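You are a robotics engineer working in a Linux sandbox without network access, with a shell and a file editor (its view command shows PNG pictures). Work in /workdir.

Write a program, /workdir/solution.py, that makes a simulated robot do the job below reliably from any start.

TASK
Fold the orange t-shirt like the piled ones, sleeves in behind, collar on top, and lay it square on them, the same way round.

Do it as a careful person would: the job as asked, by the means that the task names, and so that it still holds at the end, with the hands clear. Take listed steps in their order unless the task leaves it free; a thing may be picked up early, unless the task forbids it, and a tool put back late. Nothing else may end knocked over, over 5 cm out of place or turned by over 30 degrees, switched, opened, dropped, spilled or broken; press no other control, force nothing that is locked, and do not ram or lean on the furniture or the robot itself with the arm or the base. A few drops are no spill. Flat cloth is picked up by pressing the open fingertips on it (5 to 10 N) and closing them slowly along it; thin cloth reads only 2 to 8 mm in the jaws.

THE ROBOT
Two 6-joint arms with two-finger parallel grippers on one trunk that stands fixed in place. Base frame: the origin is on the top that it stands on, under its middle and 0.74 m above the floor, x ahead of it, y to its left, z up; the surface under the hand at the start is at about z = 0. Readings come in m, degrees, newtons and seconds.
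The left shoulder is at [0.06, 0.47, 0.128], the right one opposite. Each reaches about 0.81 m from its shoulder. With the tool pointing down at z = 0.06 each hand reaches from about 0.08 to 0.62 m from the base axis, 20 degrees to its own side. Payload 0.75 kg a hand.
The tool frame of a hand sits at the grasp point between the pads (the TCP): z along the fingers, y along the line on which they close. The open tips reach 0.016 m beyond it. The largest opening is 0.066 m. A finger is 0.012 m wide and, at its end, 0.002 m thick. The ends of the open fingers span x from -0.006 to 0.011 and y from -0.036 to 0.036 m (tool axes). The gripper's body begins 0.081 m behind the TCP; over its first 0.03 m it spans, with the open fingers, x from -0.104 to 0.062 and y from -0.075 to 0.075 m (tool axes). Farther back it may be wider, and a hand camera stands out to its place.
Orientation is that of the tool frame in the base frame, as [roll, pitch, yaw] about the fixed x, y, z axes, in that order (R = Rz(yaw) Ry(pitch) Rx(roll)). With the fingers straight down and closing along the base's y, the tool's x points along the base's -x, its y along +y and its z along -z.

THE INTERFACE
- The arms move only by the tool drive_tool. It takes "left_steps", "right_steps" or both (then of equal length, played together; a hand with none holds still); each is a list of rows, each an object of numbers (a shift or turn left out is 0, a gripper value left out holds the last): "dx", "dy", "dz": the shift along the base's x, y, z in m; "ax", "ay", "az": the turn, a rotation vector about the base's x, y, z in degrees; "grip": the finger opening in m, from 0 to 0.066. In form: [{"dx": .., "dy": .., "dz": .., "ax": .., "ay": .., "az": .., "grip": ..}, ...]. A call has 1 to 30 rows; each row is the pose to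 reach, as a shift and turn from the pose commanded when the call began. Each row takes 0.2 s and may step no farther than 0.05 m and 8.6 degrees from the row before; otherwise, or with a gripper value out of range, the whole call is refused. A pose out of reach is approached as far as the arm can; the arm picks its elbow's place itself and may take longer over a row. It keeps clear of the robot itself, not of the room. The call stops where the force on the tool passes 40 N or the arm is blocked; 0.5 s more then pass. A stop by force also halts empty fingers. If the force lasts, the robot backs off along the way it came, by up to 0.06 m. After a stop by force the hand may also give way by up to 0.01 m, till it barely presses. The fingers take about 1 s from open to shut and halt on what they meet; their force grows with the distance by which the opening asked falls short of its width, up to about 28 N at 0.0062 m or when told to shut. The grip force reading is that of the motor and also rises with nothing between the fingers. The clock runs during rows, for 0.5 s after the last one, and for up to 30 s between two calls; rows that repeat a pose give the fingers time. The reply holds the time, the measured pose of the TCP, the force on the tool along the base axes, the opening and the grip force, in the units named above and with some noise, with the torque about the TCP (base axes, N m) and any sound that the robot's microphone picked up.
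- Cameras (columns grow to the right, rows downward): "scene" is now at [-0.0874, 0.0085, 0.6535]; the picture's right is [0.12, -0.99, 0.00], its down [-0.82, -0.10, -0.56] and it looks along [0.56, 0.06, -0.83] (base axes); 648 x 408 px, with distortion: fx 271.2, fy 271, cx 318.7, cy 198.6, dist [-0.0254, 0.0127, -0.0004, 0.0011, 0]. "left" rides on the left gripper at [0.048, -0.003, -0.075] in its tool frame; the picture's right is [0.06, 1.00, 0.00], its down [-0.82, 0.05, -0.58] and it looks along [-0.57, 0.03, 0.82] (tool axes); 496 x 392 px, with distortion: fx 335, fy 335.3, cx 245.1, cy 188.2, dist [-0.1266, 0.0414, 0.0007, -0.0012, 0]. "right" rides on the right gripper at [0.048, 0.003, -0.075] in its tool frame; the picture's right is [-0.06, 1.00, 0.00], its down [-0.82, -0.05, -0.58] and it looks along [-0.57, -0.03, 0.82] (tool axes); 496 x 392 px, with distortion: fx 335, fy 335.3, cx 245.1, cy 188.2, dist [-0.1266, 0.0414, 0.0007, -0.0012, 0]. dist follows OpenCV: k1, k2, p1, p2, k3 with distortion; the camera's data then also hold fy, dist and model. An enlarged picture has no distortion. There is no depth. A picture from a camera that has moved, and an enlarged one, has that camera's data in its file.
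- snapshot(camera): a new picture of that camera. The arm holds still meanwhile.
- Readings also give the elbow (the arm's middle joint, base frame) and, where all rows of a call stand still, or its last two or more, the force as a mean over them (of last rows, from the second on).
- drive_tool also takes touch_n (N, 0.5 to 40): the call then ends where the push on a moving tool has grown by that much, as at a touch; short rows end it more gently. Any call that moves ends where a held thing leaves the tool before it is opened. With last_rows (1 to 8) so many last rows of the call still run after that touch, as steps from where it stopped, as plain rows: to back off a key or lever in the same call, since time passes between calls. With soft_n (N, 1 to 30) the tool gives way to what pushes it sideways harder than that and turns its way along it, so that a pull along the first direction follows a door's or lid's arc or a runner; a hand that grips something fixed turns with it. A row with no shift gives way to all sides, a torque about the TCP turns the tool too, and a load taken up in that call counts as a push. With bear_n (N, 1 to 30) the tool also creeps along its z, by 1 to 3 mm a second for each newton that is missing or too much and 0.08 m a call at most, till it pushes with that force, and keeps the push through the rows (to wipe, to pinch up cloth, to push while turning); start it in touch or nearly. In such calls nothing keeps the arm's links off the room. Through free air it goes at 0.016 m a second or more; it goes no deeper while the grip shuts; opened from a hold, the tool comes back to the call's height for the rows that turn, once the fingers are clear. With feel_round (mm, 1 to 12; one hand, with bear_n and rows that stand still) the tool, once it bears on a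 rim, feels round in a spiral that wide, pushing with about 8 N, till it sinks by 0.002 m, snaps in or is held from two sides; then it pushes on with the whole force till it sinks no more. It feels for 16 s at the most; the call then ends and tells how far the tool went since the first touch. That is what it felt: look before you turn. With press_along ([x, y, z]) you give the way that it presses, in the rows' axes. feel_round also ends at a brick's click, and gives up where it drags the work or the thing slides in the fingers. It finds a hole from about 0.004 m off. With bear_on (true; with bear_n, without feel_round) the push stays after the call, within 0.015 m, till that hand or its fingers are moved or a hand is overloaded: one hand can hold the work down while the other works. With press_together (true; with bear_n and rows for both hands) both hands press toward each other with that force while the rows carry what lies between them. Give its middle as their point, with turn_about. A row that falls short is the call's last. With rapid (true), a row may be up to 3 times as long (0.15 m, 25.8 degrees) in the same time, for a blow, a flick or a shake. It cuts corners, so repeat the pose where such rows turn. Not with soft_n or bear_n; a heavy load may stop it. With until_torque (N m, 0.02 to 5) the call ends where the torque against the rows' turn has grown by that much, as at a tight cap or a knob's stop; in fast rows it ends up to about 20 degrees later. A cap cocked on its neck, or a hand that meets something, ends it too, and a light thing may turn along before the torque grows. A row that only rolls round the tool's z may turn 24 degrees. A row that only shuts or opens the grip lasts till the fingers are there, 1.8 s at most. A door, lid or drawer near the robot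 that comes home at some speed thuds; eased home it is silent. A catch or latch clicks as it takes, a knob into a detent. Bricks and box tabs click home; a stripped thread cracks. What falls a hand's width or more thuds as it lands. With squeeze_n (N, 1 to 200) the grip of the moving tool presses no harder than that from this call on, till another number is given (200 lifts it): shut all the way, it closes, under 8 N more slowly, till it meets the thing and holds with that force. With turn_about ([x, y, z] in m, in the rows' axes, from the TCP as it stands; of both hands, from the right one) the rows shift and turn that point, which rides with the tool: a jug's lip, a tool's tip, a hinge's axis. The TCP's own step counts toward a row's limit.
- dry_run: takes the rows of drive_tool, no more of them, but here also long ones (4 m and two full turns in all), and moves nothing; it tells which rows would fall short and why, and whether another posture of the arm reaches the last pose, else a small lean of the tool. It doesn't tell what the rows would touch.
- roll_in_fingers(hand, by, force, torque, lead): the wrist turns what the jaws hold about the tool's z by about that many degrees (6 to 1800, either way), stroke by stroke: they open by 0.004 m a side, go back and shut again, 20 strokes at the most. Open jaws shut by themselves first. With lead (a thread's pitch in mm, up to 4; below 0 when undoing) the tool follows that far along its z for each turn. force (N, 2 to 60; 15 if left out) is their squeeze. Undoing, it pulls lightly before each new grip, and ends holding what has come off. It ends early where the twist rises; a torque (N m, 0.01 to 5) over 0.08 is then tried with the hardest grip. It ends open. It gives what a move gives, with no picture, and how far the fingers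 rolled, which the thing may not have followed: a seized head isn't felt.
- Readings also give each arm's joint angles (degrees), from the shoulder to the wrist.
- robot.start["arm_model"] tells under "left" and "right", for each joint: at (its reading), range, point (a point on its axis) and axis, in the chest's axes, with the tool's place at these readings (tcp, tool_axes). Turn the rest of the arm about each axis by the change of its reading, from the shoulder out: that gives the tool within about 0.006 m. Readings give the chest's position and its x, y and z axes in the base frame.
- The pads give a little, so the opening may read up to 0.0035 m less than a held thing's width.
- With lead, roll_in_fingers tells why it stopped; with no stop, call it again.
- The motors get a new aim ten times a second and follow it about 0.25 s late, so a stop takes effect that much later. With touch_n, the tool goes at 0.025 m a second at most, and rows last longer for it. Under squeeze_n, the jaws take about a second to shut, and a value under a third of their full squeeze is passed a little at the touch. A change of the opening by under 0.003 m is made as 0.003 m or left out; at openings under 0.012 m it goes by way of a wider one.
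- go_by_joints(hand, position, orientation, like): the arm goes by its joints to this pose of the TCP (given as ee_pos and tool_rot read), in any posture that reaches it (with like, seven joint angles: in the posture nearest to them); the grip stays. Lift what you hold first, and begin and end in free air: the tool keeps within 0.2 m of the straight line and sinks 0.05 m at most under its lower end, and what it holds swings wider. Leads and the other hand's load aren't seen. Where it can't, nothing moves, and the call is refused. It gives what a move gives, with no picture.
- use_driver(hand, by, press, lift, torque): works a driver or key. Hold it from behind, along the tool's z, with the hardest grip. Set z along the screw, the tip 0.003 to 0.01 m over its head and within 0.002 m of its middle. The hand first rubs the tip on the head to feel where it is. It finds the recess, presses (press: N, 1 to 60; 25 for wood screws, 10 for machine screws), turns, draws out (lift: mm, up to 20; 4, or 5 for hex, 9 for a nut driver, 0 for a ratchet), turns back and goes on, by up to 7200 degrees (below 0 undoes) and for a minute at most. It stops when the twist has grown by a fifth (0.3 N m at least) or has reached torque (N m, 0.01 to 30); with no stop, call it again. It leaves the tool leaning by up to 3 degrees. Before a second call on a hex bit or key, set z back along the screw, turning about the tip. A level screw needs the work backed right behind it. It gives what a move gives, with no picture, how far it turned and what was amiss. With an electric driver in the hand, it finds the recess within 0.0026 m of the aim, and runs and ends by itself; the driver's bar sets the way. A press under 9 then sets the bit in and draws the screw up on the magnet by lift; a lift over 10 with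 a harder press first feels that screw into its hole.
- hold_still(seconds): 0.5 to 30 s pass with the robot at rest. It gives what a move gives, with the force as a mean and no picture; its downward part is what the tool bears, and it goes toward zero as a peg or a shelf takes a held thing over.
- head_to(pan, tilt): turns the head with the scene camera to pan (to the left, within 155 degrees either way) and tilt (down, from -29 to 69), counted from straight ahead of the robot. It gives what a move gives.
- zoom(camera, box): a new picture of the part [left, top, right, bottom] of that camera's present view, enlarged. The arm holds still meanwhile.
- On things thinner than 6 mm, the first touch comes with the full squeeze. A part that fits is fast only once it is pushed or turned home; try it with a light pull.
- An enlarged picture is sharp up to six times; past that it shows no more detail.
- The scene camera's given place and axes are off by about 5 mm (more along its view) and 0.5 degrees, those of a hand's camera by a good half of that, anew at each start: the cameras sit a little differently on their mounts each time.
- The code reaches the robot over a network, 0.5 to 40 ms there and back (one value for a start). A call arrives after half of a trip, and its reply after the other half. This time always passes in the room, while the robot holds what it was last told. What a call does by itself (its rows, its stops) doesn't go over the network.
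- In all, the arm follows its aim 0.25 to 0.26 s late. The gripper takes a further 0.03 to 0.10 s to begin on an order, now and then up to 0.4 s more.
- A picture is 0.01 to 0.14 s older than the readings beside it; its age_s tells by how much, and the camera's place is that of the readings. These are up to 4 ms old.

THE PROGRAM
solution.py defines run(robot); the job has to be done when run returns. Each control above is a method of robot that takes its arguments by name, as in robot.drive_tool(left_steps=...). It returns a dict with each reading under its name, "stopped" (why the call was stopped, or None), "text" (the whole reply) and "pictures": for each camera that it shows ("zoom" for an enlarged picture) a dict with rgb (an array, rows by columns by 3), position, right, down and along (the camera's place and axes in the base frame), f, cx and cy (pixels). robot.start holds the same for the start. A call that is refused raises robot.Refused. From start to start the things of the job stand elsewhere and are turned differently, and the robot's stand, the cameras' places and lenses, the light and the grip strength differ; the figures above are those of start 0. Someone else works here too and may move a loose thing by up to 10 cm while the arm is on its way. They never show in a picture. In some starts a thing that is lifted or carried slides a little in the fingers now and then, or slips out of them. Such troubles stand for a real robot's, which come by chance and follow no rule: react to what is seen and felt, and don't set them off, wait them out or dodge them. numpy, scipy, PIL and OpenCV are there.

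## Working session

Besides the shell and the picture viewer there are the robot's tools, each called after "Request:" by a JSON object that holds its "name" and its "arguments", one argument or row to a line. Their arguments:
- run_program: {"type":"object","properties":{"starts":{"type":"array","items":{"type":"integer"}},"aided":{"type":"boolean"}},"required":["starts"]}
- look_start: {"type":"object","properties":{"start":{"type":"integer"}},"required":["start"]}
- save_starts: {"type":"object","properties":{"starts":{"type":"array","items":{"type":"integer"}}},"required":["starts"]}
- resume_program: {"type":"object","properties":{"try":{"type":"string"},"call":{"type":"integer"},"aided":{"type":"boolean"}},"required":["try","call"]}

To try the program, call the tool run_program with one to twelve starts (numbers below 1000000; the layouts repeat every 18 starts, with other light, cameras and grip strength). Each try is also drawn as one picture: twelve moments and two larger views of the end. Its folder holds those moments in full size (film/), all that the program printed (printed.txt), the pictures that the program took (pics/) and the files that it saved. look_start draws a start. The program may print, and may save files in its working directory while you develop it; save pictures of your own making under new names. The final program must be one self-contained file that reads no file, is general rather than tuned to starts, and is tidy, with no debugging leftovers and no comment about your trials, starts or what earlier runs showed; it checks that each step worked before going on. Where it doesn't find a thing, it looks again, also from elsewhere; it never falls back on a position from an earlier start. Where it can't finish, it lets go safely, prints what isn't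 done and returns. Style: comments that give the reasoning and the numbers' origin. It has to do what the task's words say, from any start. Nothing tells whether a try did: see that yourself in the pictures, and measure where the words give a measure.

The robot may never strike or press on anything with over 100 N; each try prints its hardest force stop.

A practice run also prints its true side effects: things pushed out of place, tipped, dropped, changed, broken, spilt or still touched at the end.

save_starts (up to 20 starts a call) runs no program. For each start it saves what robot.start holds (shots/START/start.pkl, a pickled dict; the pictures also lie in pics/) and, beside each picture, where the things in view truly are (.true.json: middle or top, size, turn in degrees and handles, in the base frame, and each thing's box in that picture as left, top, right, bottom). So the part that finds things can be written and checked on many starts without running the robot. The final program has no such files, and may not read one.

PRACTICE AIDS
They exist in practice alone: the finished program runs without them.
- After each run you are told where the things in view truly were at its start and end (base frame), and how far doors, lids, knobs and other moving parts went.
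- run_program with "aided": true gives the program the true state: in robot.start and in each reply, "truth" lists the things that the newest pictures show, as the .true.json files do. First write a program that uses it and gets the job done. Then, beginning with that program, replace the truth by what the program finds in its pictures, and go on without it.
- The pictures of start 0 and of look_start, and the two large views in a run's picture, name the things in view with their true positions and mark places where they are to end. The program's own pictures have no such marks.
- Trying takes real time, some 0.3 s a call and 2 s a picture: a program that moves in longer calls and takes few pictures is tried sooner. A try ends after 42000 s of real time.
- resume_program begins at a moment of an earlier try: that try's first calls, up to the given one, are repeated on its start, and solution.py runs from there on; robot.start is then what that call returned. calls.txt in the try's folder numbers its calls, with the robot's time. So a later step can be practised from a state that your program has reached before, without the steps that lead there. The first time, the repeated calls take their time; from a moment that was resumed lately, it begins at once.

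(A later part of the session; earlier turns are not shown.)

```bash
cd /workdir; sed -n 1,420p dev/sol.py
```

```text
"""Fold the loose t-shirt like the piled ones and lay it square on them.

The shirt is hung by one long side and laid out on its front, both sides are folded in over its back and the hem is folded up. The
packet is then lifted by its folded end and laid over onto the pile, which brings the collar on top. Only one hand reaches the pile
where it stands, so it is pushed to where both do, and pushed back afterwards.

Lengths are in metres and angles in degrees, in the base frame unless a Frame is named.
"""
import re

import cv2
import numpy as np
from scipy import ndimage, optimize
from scipy.spatial.transform import Rotation, Slerp

HANDS = ('left', 'right')
UP = np.array([0.0, 0.0, 1.0])
PRESS_DOWN = [0, 0, -1]

# The arm, from its description and its model: TCP to fingertips, TCP to wrist, the length of a link, and the farthest that the wrist
# may be from the shoulder with the elbow still a little bent.
TIP, WRIST, LINK, REACH = 0.016, 0.2, 0.303, 0.575
# The corner of a fingertip on the camera's side, in tool axes.
CORNER = np.array([0.0075, 0.0, TIP])

P = dict(s=0.1, pre=0.46, above=0.08, droop=0.025, top=0.66, back=0.06, lean=30, beside=0.06, taut=0.015, far_lean=0, far_high=0,
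         far_u=0.285, far_turn=0.5, apex=0.44, top_pull=1.05, hem_deep=0.026, short=0.056, deep=0.036, sweep=0.035, press=7,
         hem_sweep=0.03, fold_tilt=12, over=0.014, beyond=0.025, end_tilt=16, thin_tilt=2.5, first=0.386,
         strip=0.276, stretch=0.01, span=0.21, flare=12, askew=10, pinch=0.635)

# Outlines as the scene camera sees them. LOOSE: the shirt as it is left lying, in three panels with its back up; the origin is its
# right shoulder. PILED: a folded shirt about its middle, x toward the collar. HEAD: how far the shirt's upper edge lies below the
# collar's tips, by distance from the centre line.
LOOSE = np.array([(0.122, -0.158), (0.151, -0.142), (0.125, 0.334), (0.111, 0.421), (0.103, 0.580), (0.080, 0.584),
                  (-0.033, 0.490), (-0.019, 0.445), (-0.146, 0.432), (-0.140, -0.073), (0.055, -0.096), (0.095, -0.151)])
PILED = np.array([(0.163, 0.084), (0.146, 0.102), (0.142, 0.13), (0.132, 0.137), (-0.182, 0.134), (-0.182, -0.138), (0.135, -0.141),
                  (0.145, -0.133), (0.149, -0.08), (0.165, -0.063), (0.152, -0.03), (0.148, 0.01), (0.151, 0.05)])
HEAD = np.array([(0.04, 0.022), (0.077, 0.0), (0.093, 0.017), (0.14, 0.036)])
PILE_HALF = np.array([0.186, 0.143])
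PILE_TOP = 0.039
PILE_FOOT = -0.182
SHIRT_LENGTH = 0.69


class Failed(Exception):
    """The job cannot go on."""


class Again(Failed):
    """The step went wrong in a way that letting go and looking again may cure."""


def note(*a):
    print(*a)


def unit(angle):
    return np.array([np.cos(np.radians(angle)), np.sin(np.radians(angle))])


def azimuth(v):
    return float(np.degrees(np.arctan2(v[1], v[0])))


def wrap(angle):
    return (angle + 180.0) % 360.0 - 180.0


def at(xy, z):
    return np.array([xy[0], xy[1], z])


class Frame:
    """A place and a turn on the table."""

    def __init__(self, origin, angle):
        self.origin, self.angle = np.array(origin[:2], float), float(angle)
        self.x, self.y = unit(angle), unit(angle + 90)

    def world(self, p):
        return self.origin + np.asarray(p, float) @ np.array([self.x, self.y])

    def local(self, p):
        return (np.asarray(p, float)[..., :2] - self.origin) @ np.array([self.x, self.y]).T

    def toward(self, other, part):
        return Frame(self.origin + part * (other.origin - self.origin), self.angle + part * wrap(other.angle - self.angle))

    def near(self, other, distance, angle):
        return np.linalg.norm(other.origin - self.origin) < distance and abs(wrap(other.angle - self.angle)) < angle

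    def __repr__(self):
        return f'Frame({np.round(self.origin, 3)}, {self.angle:.1f})'


# ---------------------------------------------------------------- seeing

def project(cam, points):
    """Pixels of points in the base frame; far outside the picture for those that the lens cannot see."""
    d = points - cam['position']
    depth = d @ cam['along']
    depth = np.where(depth > 0.01, depth, np.nan)
    x, y = d @ cam['right'] / depth, d @ cam['down'] / depth
    r2 = x * x + y * y
    if 'dist' in cam:
        k1, k2, p1, p2, k3 = cam['dist']
        s = np.where(r2 < 3.0, 1 + k1 * r2 + k2 * r2 ** 2 + k3 * r2 ** 3, np.nan)
        x, y = x * s + 2 * p1 * x * y + p2 * (r2 + 2 * x * x), y * s + p1 * (r2 + 2 * y * y) + 2 * p2 * x * y
    uv = np.stack([cam['f'] * x + cam['cx'], cam.get('fy', cam['f']) * y + cam['cy']], -1)
    return np.nan_to_num(uv, nan=-100.0).astype(np.float32)


def mount_error(cam, position, rot, opening):
    """Where a hand's camera truly sits, from its given place and in tool axes, told by where it sees its own black fingertips."""
    grey = cv2.GaussianBlur(cam['rgb'].astype(np.float32), (0, 0), 0.8).max(-1)
    dark = grey < 0.42 * np.percentile(grey, 90)
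    corners = position + rot.apply([CORNER + (0, side * (opening / 2 + 0.001), 0) for side in (-1, 1)])
    seen = []
    for (u, v), inward in zip(project(cam, corners).astype(int) - 35, (1, -1)):
        rows, columns = np.nonzero(dark[v:v + 70, u:u + 70])
        if not len(rows):
            return np.zeros(3)
        k = np.argmax(inward * columns - rows)
        seen.append((u + columns[k], v + rows[k]))
    mm = optimize.least_squares(lambda d: (project(cam, corners - d / 1000) - seen).ravel(), np.ones(3), diff_step=0.05).x
    # The mounts differ by a few millimetres; much more means that something else dark was taken for a finger.
    return rot.inv().apply(mm / 1000) if np.linalg.norm(mm) < 10 else np.zeros(3)


class Plan:
    """A picture redrawn as a map of the level plane at height z, each cell being cloth, bare or unseen."""

    def __init__(self, cam, z, low=(-0.05, -1.0), high=(0.8, 0.9), step=0.002):
        self.z, self.low, self.step, self.eye = z, np.array(low, float), step, np.array(cam['position'][:2])
        x, y = np.meshgrid(np.arange(low[0], high[0], step), np.arange(low[1], high[1], step), indexing='ij')
        self.xy = np.stack([x, y], -1)
        uv = project(cam, np.stack([x, y, np.full_like(x, z)], -1))
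        smooth = cv2.GaussianBlur(cam['rgb'].astype(np.float32), (0, 0), 0.8)
        rgb = cv2.remap(smooth, uv[..., 0], uv[..., 1], cv2.INTER_LINEAR)
        # The robot is black, so dark cells count as unseen. The weights of the logarithms sum to zero, which cancels the light's
        # strength, and they put the grey table and the yellow wall on the same side, away from orange.
        self.seen = rgb.max(-1) > 0.42 * np.percentile(smooth.max(-1), 90)
        self.cloth = self.seen & (np.log(rgb + 8) @ [1.0, -1.5, 0.5] > 0.12)

    def index(self, p):
        i = np.rint((np.asarray(p) - self.low) / self.step).astype(int)
        return tuple(np.clip(i[..., k], 0, self.seen.shape[k] - 1) for k in (0, 1))

    def blobs(self):
        """Masks of the patches of cloth that cover a fifth of a folded shirt or more."""
        labels, count = ndimage.label(ndimage.binary_opening(self.cloth, iterations=1))
        areas = np.bincount(labels.ravel()) * self.step ** 2
        return [ndimage.binary_fill_holes(labels == k) for k in range(1, count + 1) if areas[k] > 0.02]

    def rim(self, mask, facing=None):
        """Points of the outline that no arm hides; with facing, only those that face the camera or only those that do not."""
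        hidden = ndimage.binary_dilation(ndimage.binary_opening(~self.seen & ~mask, iterations=3), iterations=4)
        rim = mask & ~ndimage.binary_erosion(mask) & ~hidden
        if facing is not None:
            inward = np.stack(np.gradient(ndimage.gaussian_filter(mask.astype(float), 4)), -1)
            rim &= ((inward * (self.xy - self.eye)).sum(-1) > 0) == facing
        return self.xy[rim]

    def edge(self, p, out, inside=0.04, outside=0.05, mask=None):
        """How far from p, along out, the cloth ends; None unless bare table is seen just beyond it or beyond its shadow."""
        mask = self.cloth if mask is None else mask
        t = np.arange(outside, -inside, -0.001)
        found = []
        for side in (-0.004, 0.0, 0.004):
            i = self.index(p + side * np.array([-out[1], out[0]]) + t[:, None] * out)
            on, bare = mask[i], self.seen[i] & ~mask[i]
            starts = [k for k in range(4, len(t) - 5) if on[k:k + 5].all() and not on[k - 1]]
            if starts and bare[max(0, starts[0] - 18):starts[0]].sum() >= 3:
                found.append(t[starts[0]])
        return float(np.median(found)) if len(found) >= 2 else None


def outline_distance(polygon, points):
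    a, b = polygon, np.roll(polygon, -1, 0)
    d = points[:, None] - a
    t = np.clip((d * (b - a)).sum(-1) / ((b - a) ** 2).sum(-1), 0, 1)
    return np.linalg.norm(d - t[..., None] * (b - a), axis=-1).min(1)


def fit_outline(polygon, rim, angles, centre, weight=1.0):
    """The Frame that lays the polygon on the rim's points, and the share of them that then lie on it."""
    if len(rim) < 50:
        return None, 0.0
    some = slice(None, None, max(1, len(rim) // 300))
    rim, weight = rim[some], np.broadcast_to(weight, len(rim))[some]
    distance = lambda q: outline_distance(polygon, Frame(q, q[2] * 100).local(rim))
    middle = (polygon.max(0) + polygon.min(0)) / 2
    fits = [optimize.least_squares(lambda q: weight * distance(q), [*(centre - Frame((0, 0), angle).world(middle)), angle / 100],
                                   loss='soft_l1', f_scale=0.004, max_nfev=40) for angle in angles]
    # A fit that has turned far from all the angles tried has matched the wrong sides.
    best = min(fits, key=lambda fit: (np.abs(np.array(angles) - 100 * fit.x[2]).min() > 20, fit.cost)).x
    return Frame(best, wrap(best[2] * 100)), float(np.average(distance(best) < 0.012, weights=weight))


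def fit_line(t, value):
    """A straight line through most of the values, leaving out the worst."""
    keep = np.ones(len(t), bool)
    for _ in range(4):
        line = np.polyfit(t[keep], value[keep], 1)
        error = np.abs(np.polyval(line, t) - value)
        keep = error <= max(0.004, np.percentile(error, 70))
    return line


class Shape:
    """The shirt lying flat, at any stage of folding. Its frame's y points to the collar; low and high are the lines of its sides."""

    def __init__(self, plan, mask, collar_about, straight):
        self.plan, self.mask, self.straight = plan, mask, straight
        self.points = plan.xy[mask]
        box = cv2.minAreaRect((self.points * 1000).astype(np.float32))
        if min(box[1]) < 220:
            raise Failed('the shirt is bunched up')
        self.frame = Frame(self.points.mean(0), collar_about - 90 + ((box[2] - collar_about + 45) % 90 - 45))
        for _ in range(2):
            self.measure()
            self.frame = Frame(self.frame.origin, self.frame.angle - np.degrees(np.arctan((self.low[0] + self.high[0]) / 2)))
        self.measure()

    def profile(self, axis):
        """Stations 4 mm apart along one axis, with the cloth's least and greatest reach along the other."""
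        q = self.frame.local(self.points)
        cell = np.rint(q[:, axis] / 0.004).astype(int)
        cells = np.unique(cell)
        return cells * 0.004, ndimage.minimum(q[:, 1 - axis], cell, cells), ndimage.maximum(q[:, 1 - axis], cell, cells)

    def measure(self):
        y, low, high = self.profile(1)
        body = (y > y[0] + 0.04) & (y < y[-1] - 0.08)
        # While the far sleeve is still spread, that side is straight only up to the armpit.
        part = body & (y < y[0] + self.straight)
        self.low, self.high = fit_line(y[body], low[body]), fit_line(y[part], high[part])
        x, foot, head = self.profile(0)
        self.foot = float(np.median(foot))
        self.area = len(self.points) * self.plan.step ** 2
        # The collar is the pair of peaks, 0.154 apart as in HEAD, that stands highest and has the deepest dip between.
        gap = round(0.154 / 0.004)
        peak = ndimage.maximum_filter1d(head, 5)
        score = [peak[k] + peak[k + gap] - np.median(head[k + 8:k + gap - 8]) for k in range(len(x) - gap)]
        k = int(np.argmax(ndimage.uniform_filter1d(np.array(score), 5, mode='nearest')))
        self.collar = np.array([(x[k] + x[k + gap]) / 2, (peak[k] + peak[k + gap]) / 2])
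        self.notch = float(self.collar[1] - np.median(head[k + 8:k + gap - 8]))
        self.length = self.collar[1] - self.foot

    def side(self, sign, y):
        return float(np.polyval(self.high if sign > 0 else self.low, y))

    def width(self, y):
        return self.side(1, y) - self.side(-1, y)

    def outward(self, sign):
        slope = (self.high if sign > 0 else self.low)[0]
        return sign * unit(self.frame.angle - np.degrees(np.arctan(slope)))

    def edge_point(self, sign, y):
        p = self.frame.world((self.side(sign, y), y))
        out = self.outward(sign)
        return p + (self.plan.edge(p, out, mask=self.mask) or 0.0) * out

    def corner(self, sign):
        """The y at which the foot end meets one side."""
        p = self.edge_point(sign, self.foot + 0.03) - 0.024 * self.outward(sign)
        return self.frame.local(p - (self.plan.edge(p, -self.frame.y, 0.04, 0.1, self.mask) or 0.03) * self.frame.y)[1]

    def __repr__(self):
        c = self.collar
        return (f'Shape {self.frame} length {self.length:.3f} widths {self.width(c[1] - 0.06):.3f} {self.width(self.foot + 0.02):.3f} '
                f'collar->low {c[0] - self.side(-1, c[1] - 0.06):.3f} ->high {self.side(1, c[1] - 0.06) - c[0]:.3f} notch {self.notch:.3f} area {self.area:.3f}')


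# ---------------------------------------------------------------- moving

def pointing(yaw):
    """Fingers straight down, the gripper's long side toward yaw and its camera on the other."""
    return Rotation.from_euler('z', yaw, degrees=True) * Rotation.from_euler('y', 180, degrees=True)


def leaned(rot, tilt, toward):
    """rot, tilted so that the fingertips lead in the direction toward."""
    return Rotation.from_rotvec(np.radians(tilt) * at(unit(toward - 90), 0)) * rot


def tcp(tip, rot):
    return tip - rot.apply(TIP * UP), rot


# All the ways in which the tool may be swung off a wished orientation without rolling it, and where its z then points.
SWINGS = np.stack(np.meshgrid(np.arange(-132, 133, 3), np.arange(-99, 100, 3), [0]), -1).reshape(-1, 3)
SWUNG = Rotation.from_rotvec(SWINGS, degrees=True).apply(UP)


class Arms:
    """Both arms, driven through poses given as (TCP position, Rotation)."""

    def __init__(self, robot):
        self.robot, self.last = robot, robot.start
        chest = np.array(robot.start['chest position'])
        self.shoulder = {h: chest + robot.start['arm_model'][h]['point'][1] for h in HANDS}

    def pos(self, hand):
        return np.array(self.last[hand + '_ee_pos'], float)

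    def rot(self, hand):
        return Rotation.from_euler('xyz', self.last[hand + '_tool_rot'], degrees=True)

    def width(self, hand):
        return self.last[hand + '_width']

    def push(self, hand):
        return self.last[hand + '_wrist_force'][2]

    def tip(self, hand):
        return self.pos(hand) + self.rot(hand).apply(TIP * UP)

    def strain(self, hand, tip, along):
        """By how many mm and degrees a pose exceeds the arm's reach and the wrist's bend (22 keeps it off its singular pose)."""
        wrist = tip - (WRIST + TIP) * along - self.shoulder[hand]
        far, flat = np.linalg.norm(wrist, axis=-1), np.linalg.norm(wrist[..., :2], axis=-1)
        slope = np.arctan2(wrist[..., 2], flat) - np.arccos(np.minimum(1.0, far / (2 * LINK)))
        cosine = np.cos(slope) * (wrist * along)[..., :2].sum(-1) / flat + np.sin(slope) * along[..., 2]
        bend = np.degrees(np.arccos(np.clip(cosine, -1, 1)))
        return np.maximum(0.0, far - REACH) * 1000 + np.maximum(0.0, bend - 116) + np.maximum(0.0, 22 - bend)

    def pose(self, hand, tip, wish, stiff=(1, 3)):
        """The reachable pose with the fingertips at tip that is nearest to wish; stiff prices swings about the tool's x and y."""
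        cost = 5 * self.strain(hand, tip, SWUNG @ wish.as_matrix().T) + np.linalg.norm(SWINGS[:, :2] * stiff, axis=1)
        return tcp(tip, wish * Rotation.from_rotvec(SWINGS[np.argmin(cost)], degrees=True))

    def touching(self, hand, xy, wish):
        """An orientation for xy on the table, swung only about the line of the fingertips, so that both still touch."""
        rot = self.pose(hand, at(xy, 0.04), wish, (1000, 1))[1]
        along = rot.apply(UP)
        if self.strain(hand, at(xy, 0.04), along) > 15 or along[2] > -0.55:
            raise Failed('the shirt is out of reach')
        return rot

    def shifted(self, hands, shift):
        return {h: self.pose(h, self.tip(h) + shift, self.rot(h), (1, 1)) for h in hands}

    def drive(self, rows, **options):
        try:
            self.last = self.robot.drive_tool(**{h + '_steps': r for h, r in rows.items()}, **options)
        except self.robot.Refused as refusal:
            note('  REFUSED', refusal)
            self.last = dict(self.robot.hold_still(seconds=0.5), stopped=str(refusal))
        return self.last['stopped']

    def still(self, hands, rows, **options):
        return self.drive({h: rows for h in hands}, **options)

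    def rows(self, path, speed):
        """Rows from the measured pose through the path's stops, each with the number of stops that are done after it.

        The robot adds them to the commanded pose, which takes out the sag that the soft joints have just now.
        """
        start = now = {h: (self.pos(h), self.rot(h)) for h in path[0]}
        for k, stop in enumerate(path):
            # A row lasts 0.2 s and may turn 8.6 degrees.
            count = max(max(np.linalg.norm(stop[h][0] - now[h][0]) / (0.2 * speed),
                            np.degrees((stop[h][1] * now[h][1].inv()).magnitude()) / 8.0) for h in now)
            turn = {h: Slerp([0, 1], Rotation.concatenate([now[h][1], stop[h][1]])) for h in now}
            for f in np.linspace(0, 1, max(1, int(np.ceil(count))) + 1)[1:]:
                values = {h: (*(now[h][0] + f * (stop[h][0] - now[h][0]) - start[h][0]),
                              *(turn[h](f) * start[h][1].inv()).as_rotvec(degrees=True)) for h in now}
                yield k + int(f), {h: dict(zip(('dx', 'dy', 'dz', 'ax', 'ay', 'az'), map(float, v))) for h, v in values.items()}
            now = stop

    def follow(self, path, speed=0.2, grip=None, **options):
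        """Go through the path's stops (a pose for each moving hand); returns why the robot stopped, or None."""
        fingers = {} if grip is None else {'grip': grip}
        fell_short = False
        while path:
            done, rows = zip(*list(self.rows(path, speed))[:30])
            if self.drive({h: [{**row[h], **fingers} for row in rows] for h in path[0]}, **options):
                return self.last['stopped']
            # A row out of reach ends the call. Its stop is tried once more from there, and then left out.
            short = re.search(r'out of reach[^\n]*?row (\d+)', self.last['text'])
            reached = done[min(int(short[1]), len(done)) - 1] if short else done[-1]
            path = path[max(reached, 1 if short and fell_short else 0):]
            fell_short = bool(short)
        return None


# ---------------------------------------------------------------- steering the pile

def arc(pose, length, bend):
    """Where a pile at (x, y, angle) ends when it is pushed sideways by length (to its left if above 0), bending by radians a metre.

    Its side stays flush with the two fingertips, so it runs like a cart and has to be steered like one.
    """
    turn = bend * length
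    chord, mean = length * np.sinc(turn / 2 / np.pi), np.radians(pose[2]) + turn / 2
    return pose[0] - chord * np.sin(mean), pose[1] + chord * np.cos(mean), pose[2] + np.degrees(turn)


def crowding(pose, plate):
    """By how much a pile comes nearer than 0.135 to the middle of the right arm's plate (radius 0.115) or leaves the table."""
    c, s = np.cos(np.radians(pose[2])), np.sin(np.radians(pose[2]))
    dx, dy = plate[0] - pose[0], plate[1] - pose[1]
    gap = np.hypot(np.maximum(np.abs(dx * c + dy * s) - PILE_HALF[0], 0), np.maximum(np.abs(dy * c - dx * s) - PILE_HALF[1], 0))
    return np.maximum.reduce([0.135 - gap, pose[0] - 0.51, 0.34 - pose[0], pose[1] + 0.135, -0.72 - pose[1], 0 * gap])


def plan_push(pile, miss, plate):
    """The first of at most two arcs (length, bend) that bring miss(x, y, angle) well under 1."""
    length, bend = (g.ravel() for g in np.meshgrid(np.r_[-0.3:-0.02:0.015, 0.03:0.301:0.015, 0.0], np.linspace(-2.4, 2.4, 25)))
    start = (*pile.origin, pile.angle)
    middle = [v[:, None] for v in arc(start, length, bend)]
    # Few, short and straight pushes are the surest. Crowding is dear, beyond what the pile has where it stands.
    price = 0.5 * (length != 0) + np.abs(length) * (0.3 + 0.1 * bend ** 2) + length ** 2
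    crowded = lambda pose: np.maximum.reduce([crowding(arc(pose, f * length, bend), plate) for f in (0.25, 0.5, 0.75, 1)])
    dear = lambda pose: price + 300 * np.maximum(crowded(pose) - crowding(start, plate), 0)
    cost = dear(start) + (dear(middle) + 2 * np.maximum(miss(*arc(middle, length, bend)), 0.4)).min(1)
    k = np.argmin(np.where(length == 0, np.inf, cost))
    return float(length[k]), float(bend[k])
```

```bash
cd /workdir; sed -n 420,780p dev/sol.py
```

```text
    return float(length[k]), float(bend[k])


def around(goal, distance, angle):
    """A measure of the pile's pose that is under 1 near goal."""
    return lambda x, y, turn: np.maximum(np.hypot(x - goal.origin[0], y - goal.origin[1]) / distance, np.abs(turn - goal.angle) / angle)


def in_reach_of_both(x, y, turn):
    """Under 1 where the left hand reaches over the pile's collar and the right one, at its foot, is clear of the camera's post."""
    least, most = 0.347 + 0.0018 * turn, 0.39 + 0.004 * turn + 0.65 * (y + 0.15)
    return np.maximum.reduce([1 + (least - x) / 0.025, 1 + (x - most) / 0.025, np.abs(y + 0.162) / 0.03, np.abs(turn - 11) / 13])


# ---------------------------------------------------------------- the job

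class Grip:
    """A place on the cloth's edge to be taken between one finger on the cloth and one on the table.

    out points off the cloth there; near a corner, end points to the other edge, which is kept margin away. The inner finger lands
    deep inside. tilt raises it by the cloth's thickness, so that the outer one scrapes the table and gets under the edge.
    """

    def __init__(self, point, out, wish, end=None, margin=0.018, deep=0.026, tilt=None, inset=0.04, exact=False):
        self.point, self.out, self.wish, self.end = np.array(point), out, wish, end
        self.margin, self.deep, self.tilt, self.inset, self.exact = margin, deep, P['thin_tilt'] if tilt is None else tilt, inset, exact


class Job:
    def __init__(self, robot):
        self.robot, self.arms = robot, Arms(robot)
        self.pile = None
        self.home = None
        self.pile_top = PILE_TOP
        self.sight = None
        self.view = {}
        self.mount = {h: mount_error(robot.start['pictures'][h], self.arms.pos(h), self.arms.rot(h), self.arms.width(h)) for h in HANDS}
        note('mount', self.mount)
        # By how much the pile ends turned beyond the pushing hand's reading, for pushes to its left and right; learnt as it goes.
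        self.veer = {1: 2.0, -1: 0.0}

    # ------------------------------------------------------------ looking

    def picture(self, camera='scene'):
        return self.robot.snapshot(camera=camera)['pictures'][camera]

    def close_up(self, hand, point, z=0.006):
        cam = self.picture(hand)
        self.view[hand] = dict(cam, position=cam['position'] + self.arms.rot(hand).apply(self.mount[hand]))
        return Plan(self.view[hand], z, point - 0.14, point + 0.14, 0.001)

    def find_pile(self):
        """Measure the pile. The outline that faces the camera is the lowest shirt's rounded edge; the rest is the edge of its top."""
        near = np.array([0.4, -0.6]) if self.pile is None else self.pile.origin
        angles = np.arange(-30, 31, 15) if self.pile is None else self.pile.angle + np.array([-15, 0, 15])
        for pan in (0.6 * azimuth(near), azimuth(near), 0.3 * azimuth(near)):
            self.robot.head_to(pan=pan, tilt=46)
            cam = self.picture()
            plans = Plan(cam, 0.012), Plan(cam, self.pile_top)
            masks = [min(plan.blobs(), key=lambda b: np.linalg.norm(plan.xy[b].mean(0) - near), default=None) for plan in plans]
            if masks[0] is None or masks[1] is None:
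                continue
            low, top = plans[0].rim(masks[0], True), plans[1].rim(masks[1], False)
            centre = plans[1].xy[masks[1]].mean(0)
            fit, share = fit_outline(PILED, np.r_[low, top], angles, centre, np.r_[np.ones(len(low)), np.full(len(top), 0.25)])
            if share > 0.45:
                self.pile, self.sight = fit, (plans[0], masks[0])
                self.top_shirt = fit_outline(PILED, top, [fit.angle], centre)[0] or fit
                note('pile', self.pile, round(share, 2), 'top', self.top_shirt, getattr(self.robot, 'piles', ''))
                return self.pile
        raise Failed('the pile cannot be made out')

    def shirt(self, z):
        """The map and the mask of the largest patch of cloth that is not the pile."""
        for pan in (0, 20, -15):
            self.robot.head_to(pan=pan, tilt=50)
            plan = Plan(self.picture(), z)
            blobs = [b for b in plan.blobs() if np.linalg.norm(plan.xy[b].mean(0) - self.pile.origin) > 0.2]
            if blobs:
                self.sight = plan, max(blobs, key=np.sum)
                return self.sight
        raise Failed('the shirt is not to be seen')

    def loose_shirt(self):
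        plan, mask = self.shirt(0.006)
        frame, share = fit_outline(LOOSE, plan.rim(mask), range(-60, 61, 30), plan.xy[mask].mean(0))
        note('loose', frame, share)
        if share < 0.7:
            raise Failed('the loose shirt cannot be made out')
        return frame

    def shape(self, collar_about, z=0.006, straight=1.0):
        shape = Shape(*self.shirt(z), collar_about, straight)
        note(shape)
        if hasattr(self.robot, 'report'):
            self.robot.report()
        return shape

    def unmoved(self):
        """Just before a touch: has cloth appeared beside the thing last measured, where the table was bare?"""
        before, mask = self.sight
        distance = ndimage.distance_transform_edt(~mask) * before.step
        bare = before.seen & (ndimage.distance_transform_edt(~before.cloth) * before.step > 0.008) & (distance < 0.1)
        new = ndimage.binary_opening(Plan(self.picture(), before.z).cloth & bare, iterations=1)
        if new.sum() * before.step ** 2 > 0.0012:
            note('  MOVED', new.sum() * before.step ** 2)
            raise Again('things keep being moved')

    # ------------------------------------------------------------ handling

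    def park(self, hands=HANDS):
        """Hands up and over their own shoulders, out of the scene camera's view of the table."""
        arms = self.arms
        rise = {h: arms.pose(h, at(arms.tip(h), max(arms.tip(h)[2], 0.12)), arms.rot(h), (1, 1)) for h in hands}
        # From close to the robot the straight way would graze the arm's own foot.
        short = 0.21 - min(rise[h][0][0] for h in hands)
        out = {h: arms.pose(h, at(arms.tip(h) + (short, 0, 0), max(arms.tip(h)[2], 0.12)), rise[h][1], (1, 1)) for h in hands}
        away = {h: (np.array([0.24, 0.56 if h == 'left' else -0.56, 0.3]), pointing(0)) for h in hands}
        arms.follow([rise, out, away] if short > 0.01 else [rise, away], speed=0.24)

    def bear(self, hands, force, rows=5):
        """Creep down until the fingers press with about that force."""
        arms = self.arms
        for _ in range(3):
            arms.still(hands, [{}] * rows, bear_n=force, press_along=PRESS_DOWN)
            if all(0.5 * force < arms.push(h) < force + 6 for h in hands):
                return
            rows = 3

    def slide(self, now, goal, spots, top=0.012, spread=0.0):
        """Press on the cloth at spots (in now) and slide it over the smooth table to goal, drawing the hands apart by spread."""
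        arms = self.arms
        poses = lambda z: {h: arms.pose(h, at(now.world(spots[h]), z), pointing(now.angle), (1, 1)) for h in spots}
        arms.follow([poses(top + 0.045)], speed=0.24, grip=0.012)
        self.unmoved()
        arms.follow([poses(top - 0.002)])
        self.bear(spots, 3, 6)
        held = {h: now.local(arms.tip(h)) for h in spots}
        apart = {h: spread / 2 * unit(azimuth(held[h] - np.mean(list(held.values()), 0))) for h in spots}
        path = []
        for f in (0.25, 0.5, 0.75, 1):
            frame = now.toward(goal, f)
            path.append({h: arms.pose(h, at(frame.world(held[h] + min(1, 2 * f) * apart[h]), arms.tip(h)[2]), pointing(frame.angle), (1, 1))
                         for h in spots})
        arms.follow(path, speed=0.15, bear_n=3, press_along=PRESS_DOWN)
        self.park()

    @staticmethod
    def viewing(xy, z, rot):
        """Where the fingertips stand, at height z, for the hand's camera to have xy between them in its picture."""
        eye, ray = rot.apply([0.048, 0, -0.075 - TIP]), rot.apply([-0.45, 0, 0.89])
        ahead = (eye - ray * (z + eye[2]) / ray[2])[:2]
        return at(xy - ahead * min(1.0, 0.05 / max(np.linalg.norm(ahead), 1e-6)), z)

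    def aim(self, grips, opening, check):
        """Find each grip's edge with the hand's own camera, from two heights; returns the places and turns for the fingertips.

        The hand truly points some degrees off its reading. That makes the edge seem to shift between the two pictures, taken 0.1 apart
        along the fingers, and so the shift tells the tilt to take out.
        """
        arms = self.arms
        centre = lambda g: g.point + (opening / 2 - g.deep) * g.out
        probe = lambda g: g.point - (0.0 if g.end is None else max(0.0, 0.03 - g.margin) * g.end)
        rot = {h: arms.touching(h, centre(g), leaned(g.wish, g.tilt, azimuth(-g.out))) for h, g in grips.items()}
        # A far corner has to be in the picture too.
        corner = lambda g: g.point + max(0.0, g.margin - 0.03) * (0.0 if g.end is None else g.end)
        view = lambda h: self.viewing(centre(grips[h]) + 0.6 * (corner(grips[h]) - grips[h].point), 0.04, rot[h])
        arms.follow([{h: arms.pose(h, view(h) - 0.1 * rot[h].apply(UP), rot[h], (1, 1)) for h in grips}], speed=0.24, grip=0.066)
        if check:
            self.unmoved()
        far = {}
        for h, g in grips.items():
            plan = self.close_up(h, g.point)
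            along = None if g.end is None else plan.edge(g.point - g.inset * g.out, g.end, 0.08 - g.margin, 0.06 + g.margin)
            if along is not None and abs(along - g.margin) > 0.012:
                g.point = g.point + (along - g.margin) * g.end
            far[h] = plan.edge(probe(g), g.out, 0.065, 0.06)
            g.point = g.point + (far[h] or 0.0) * g.out
            note('  far', h, along and round(along, 4), far[h] and round(far[h], 4))
        arms.follow([{h: arms.pose(h, view(h), rot[h], (1, 1)) for h in grips}], speed=0.24)
        poses = {}
        for h, g in grips.items():
            plan = self.close_up(h, g.point)
            near = plan.edge(probe(g), g.out, 0.035, 0.04)
            if near is None and far[h] is None:
                raise Again('the edge of the cloth is not where it was seen')
            slope = 0.0 if None in (near, far[h]) else float(np.clip(-near / 0.1, -0.12, 0.12))
            g.point = g.point + (near or 0.0) * g.out
            along = None if g.end is None else plan.edge(g.point - (g.deep - 0.008) * g.out, g.end, 0.04 - g.margin, 0.04 + g.margin)
            if along is not None:
                g.point = g.point + (along - g.margin) * g.end
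            note('  aim', h, 'near', near and round(near, 4), 'tilt', round(np.degrees(slope), 1), 'along', along and round(along, 4))
            poses[h] = (centre(g) - 0.036 * slope * g.out, leaned(rot[h], np.degrees(slope), azimuth(g.out)))
        return poses

    def off_corner(self, hand, grip, opening):
        """The shift that fingers resting beside a corner still lack.

        A leaning hand's camera looks so flatly at the table that each millimetre by which the hand's height is misread moves the
        corner by two. The touch tells that height, so the last picture is read again with it.
        """
        finger = self.arms.pos(hand) + self.arms.rot(hand).apply(CORNER)
        plan = Plan(self.view[hand], finger[2] + 0.003, finger[:2] - 0.14, finger[:2] + 0.14, 0.001)
        along = plan.edge(finger[:2] - 0.012 * grip.out, grip.end, 0.04, 0.07)
        shift = (0.0 if along is None else along - grip.margin) * grip.end
        across = plan.edge(finger[:2] + shift - 0.005 * grip.end, grip.out, 0.02, 0.03)
        note('  off corner', along, across)
        return shift + (0.0 if across is None else across + opening / 2 - grip.deep) * grip.out

    def touch_down(self, grips, poses, opening):
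        arms = self.arms
        down = lambda z: [{h: tcp(at(xy, z + opening / 2 * np.radians(grips[h].tilt)), rot) for h, (xy, rot) in poses.items()}]
        arms.follow(down(0.03), speed=0.1, grip=opening)
        arms.follow(down(0.003), speed=0.1)
        self.bear(grips, P['press'], 4)
        for h in (h for h in grips if grips[h].exact):
            for _ in range(2):
                shift = self.off_corner(h, grips[h], opening)
                if np.linalg.norm(shift) < 0.005:
                    break
                tip, rot = arms.tip(h) + at(shift, 0), poses[h][1]
                arms.follow([arms.shifted([h], 0.05 * UP)], speed=0.15)
                arms.follow([{h: tcp(tip + 0.02 * UP, rot)}], speed=0.1)
                arms.follow([{h: tcp(tip, rot)}], speed=0.1)
                self.bear([h], P['press'], 4)

    def grasp(self, grips, check=True):
        arms = self.arms
        # After a miss: first a deeper bite, then less tilt, then more.
        for deeper, steeper in ((0, 0), (0.006, 0), (0, -3), (0.004, 6)):
            for g in grips.values():
                g.deep, g.tilt = g.deep + deeper, g.tilt + steeper
            opening = max(g.deep for g in grips.values()) + 0.014
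            self.touch_down(grips, self.aim(grips, opening, check), opening)
            before, check = {h: arms.tip(h) for h in grips}, False
            if arms.still(grips, [{'grip': 0.0}], bear_n=P['press'], press_along=PRESS_DOWN):
                arms.still(grips, [{'grip': 0.0}])
            for h in grips:
                self.picture(h)
            # Thin cloth reads 2 mm or more.
            grips = {h: g for h, g in grips.items() if arms.width(h) < 0.0008}
            if not grips:
                return
            for h, g in grips.items():
                # A hand that was drawn off the cloth as it shut stood on its outer finger alone.
                if (arms.tip(h) - before[h])[:2] @ g.out > 0.15 * opening:
                    g.tilt -= 5
                note('  MISSED', h, g.tilt)
            arms.follow([arms.shifted(grips, 0.05 * UP)])
        raise Again('the fingers do not get hold of the cloth')

    def carry(self, path, speed=0.2):
        arms = self.arms
        # A stop with the cloth still in the fingers is passing: the last stop is made for once more.
        for stops in (path, path[-1:]):
            stopped = arms.follow(stops, speed=speed)
            if any(arms.width(h) < 0.0008 for h in path[0]):
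                raise Again('the cloth slipped out of the fingers')
            if not stopped:
                return
        raise Again(stopped)

    def release(self, hands, sweep=None):
        """Let go. With sweep, the half-open fingers first leave toward the cloth's edge, which strokes the bite out flat."""
        arms = self.arms
        arms.still(hands, [{'grip': 0.035 if sweep is None else 0.02}])
        if sweep is None:
            arms.follow([{h: arms.pose(h, arms.tip(h) - arms.rot(h).apply(0.05 * UP) + 0.02 * UP, arms.rot(h), (1, 1)) for h in hands}], grip=0.035)
        else:
            arms.follow([arms.shifted(hands, sweep)], speed=0.1)
            arms.follow([arms.shifted(hands, 0.06 * UP)], grip=0.035)
        self.park(hands)

    @staticmethod
    def widths(plan, line, low, high, stations):
        """The width of the cloth as a straight line over y in line, from its edges near x = low and high; None if too few show."""
        sides = []
        for x, sign in ((low, -1), (high, 1)):
            found = [(y, plan.edge(line.world((x, y)), sign * line.x, 0.06, 0.09)) for y in stations]
            found = np.array([(y, x + sign * beyond) for y, beyond in found if beyond is not None])
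            note('  side', np.round(found.T, 3).tolist())
            if len(found) < len(stations) / 2:
                return None
            sides.append(fit_line(*found.T))
        return sides[1] - sides[0]

    # ------------------------------------------------------------ moving the pile

    def shove(self, length, bend):
        """Push the pile along one arc with the open fingers flat against its side."""
        arms, way = self.arms, np.sign(length)
        start = (*self.pile.origin, self.pile.angle)
        pile = lambda travel: Frame(arc(start, travel, bend)[:2], arc(start, travel, bend)[2])
        stretch = lambda hand, xy: np.linalg.norm(xy - arms.shoulder[hand][:2])
        # The soft arm trails its aim by the 0.006.
        beside = lambda travel, lever, gap: pile(travel).world((lever, -way * (PILE_HALF[1] - 0.006 + gap)))
        # Friction under the pile asks for a lever of its mean radius squared, 0.015, for each unit of bend. The push is steady as long
        # as that point lies between the fingertips, which leaves 0.02 to spare where the reach is short.
        lever = 0.018 * bend - 0.005
        if stretch('right', beside(0, lever, 0.04)) > 0.56:
            lever -= 0.015
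        # A hand that leans out to reach would hang its body on the pile, so there the left one pushes first, fingertips leading.
        hand = 'left' if way < 0 and stretch('right', beside(0, lever, 0.04)) > 0.58 else 'right'
        travel = length
        while hand == 'left' and stretch(hand, beside(travel, lever, 0)) > 0.68 and abs(travel) > 0.04:
            travel -= way * 0.01

        def pose(travel, gap, z):
            yaw = pile(travel).angle + way * 90 - self.veer[way]
            return {hand: arms.pose(hand, at(beside(travel, lever, gap), z), leaned(pointing(yaw), 10, yaw), (3, 1))}
        note('  shove', hand, length, round(bend, 2), 'to', pile(travel))
        arms.follow([pose(0, 0.04, 0.14)], speed=0.24, grip=0.066)
        self.unmoved()
        for gap in (0.04, 0.07, 0.1):
            arms.follow([pose(0, gap, 0.1), pose(0, gap, 0.006)], speed=0.2, grip=0.066)
            self.bear([hand], 4)
            # On the table the fingertips read under 0.012; higher, they stand on something.
            if arms.tip(hand)[2] < 0.014:
                break
            arms.follow([arms.shifted([hand], 0.08 * UP)])
        else:
            raise Again('no room beside the pile')
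        z = arms.tip(hand)[2]
        if hand == 'right':
            arms.follow([pose(f * travel, 0, z) for f in np.linspace(0, 1, 6)], speed=0.1, bear_n=4, press_along=PRESS_DOWN)
        else:
            # Fingers that lean this far would dig into the table, so they hover. The soft joints swallow 0.02 of the first lift.
            arms.follow([arms.shifted([hand], 0.028 * UP)], speed=0.1)
            for part in np.linspace(0, travel, 2 + int(abs(travel) / 0.04)):
                arms.follow([pose(part, 0, z + 0.007)], speed=0.1)
        self.pile = pile(travel)
        arms.follow([arms.shifted([hand], at(-0.025 * way * self.pile.y, 0.012)), arms.shifted([hand], at(-0.035 * way * self.pile.y, 0.13))])
        self.park([hand])
        return self.pile

    def move_pile(self, miss, at_worst=1.0):
        """Push the pile until miss is under 1; after six pushes, under at_worst will do."""
        pile = self.find_pile()
        for pushes in range(10):
            if miss(*pile.origin, pile.angle) < (1.0 if pushes < 6 else at_worst):
                return
            length, bend = plan_push(pile, miss, self.arms.shoulder['right'])
            expected = self.shove(length, bend)
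            self.home = self.home or pile
            pile = self.find_pile()
            if abs(length) > 0.1:
                self.veer[np.sign(length)] += 0.6 * np.clip(wrap(pile.angle - expected.angle), -5, 5)
        raise Failed('the pile does not go where it is pushed')

    # ------------------------------------------------------------ the steps

    def make_room(self):
        """Bring the loose shirt to where both hands reach its right end, and the pile out of the way of its hem."""
        self.find_pile()
        goal = Frame((0.30, 0.02), -19)
        for distance, angle in ((0.015, 4), (0.04, 9), (0.05, 12)):
            loose = self.loose_shirt()
            if loose.near(goal, distance, angle):
                break
            # Both spots lie where all three panels overlap.
            self.slide(loose, goal, {'left': (0.037, 0.38), 'right': (0.035, 0.019)})
```

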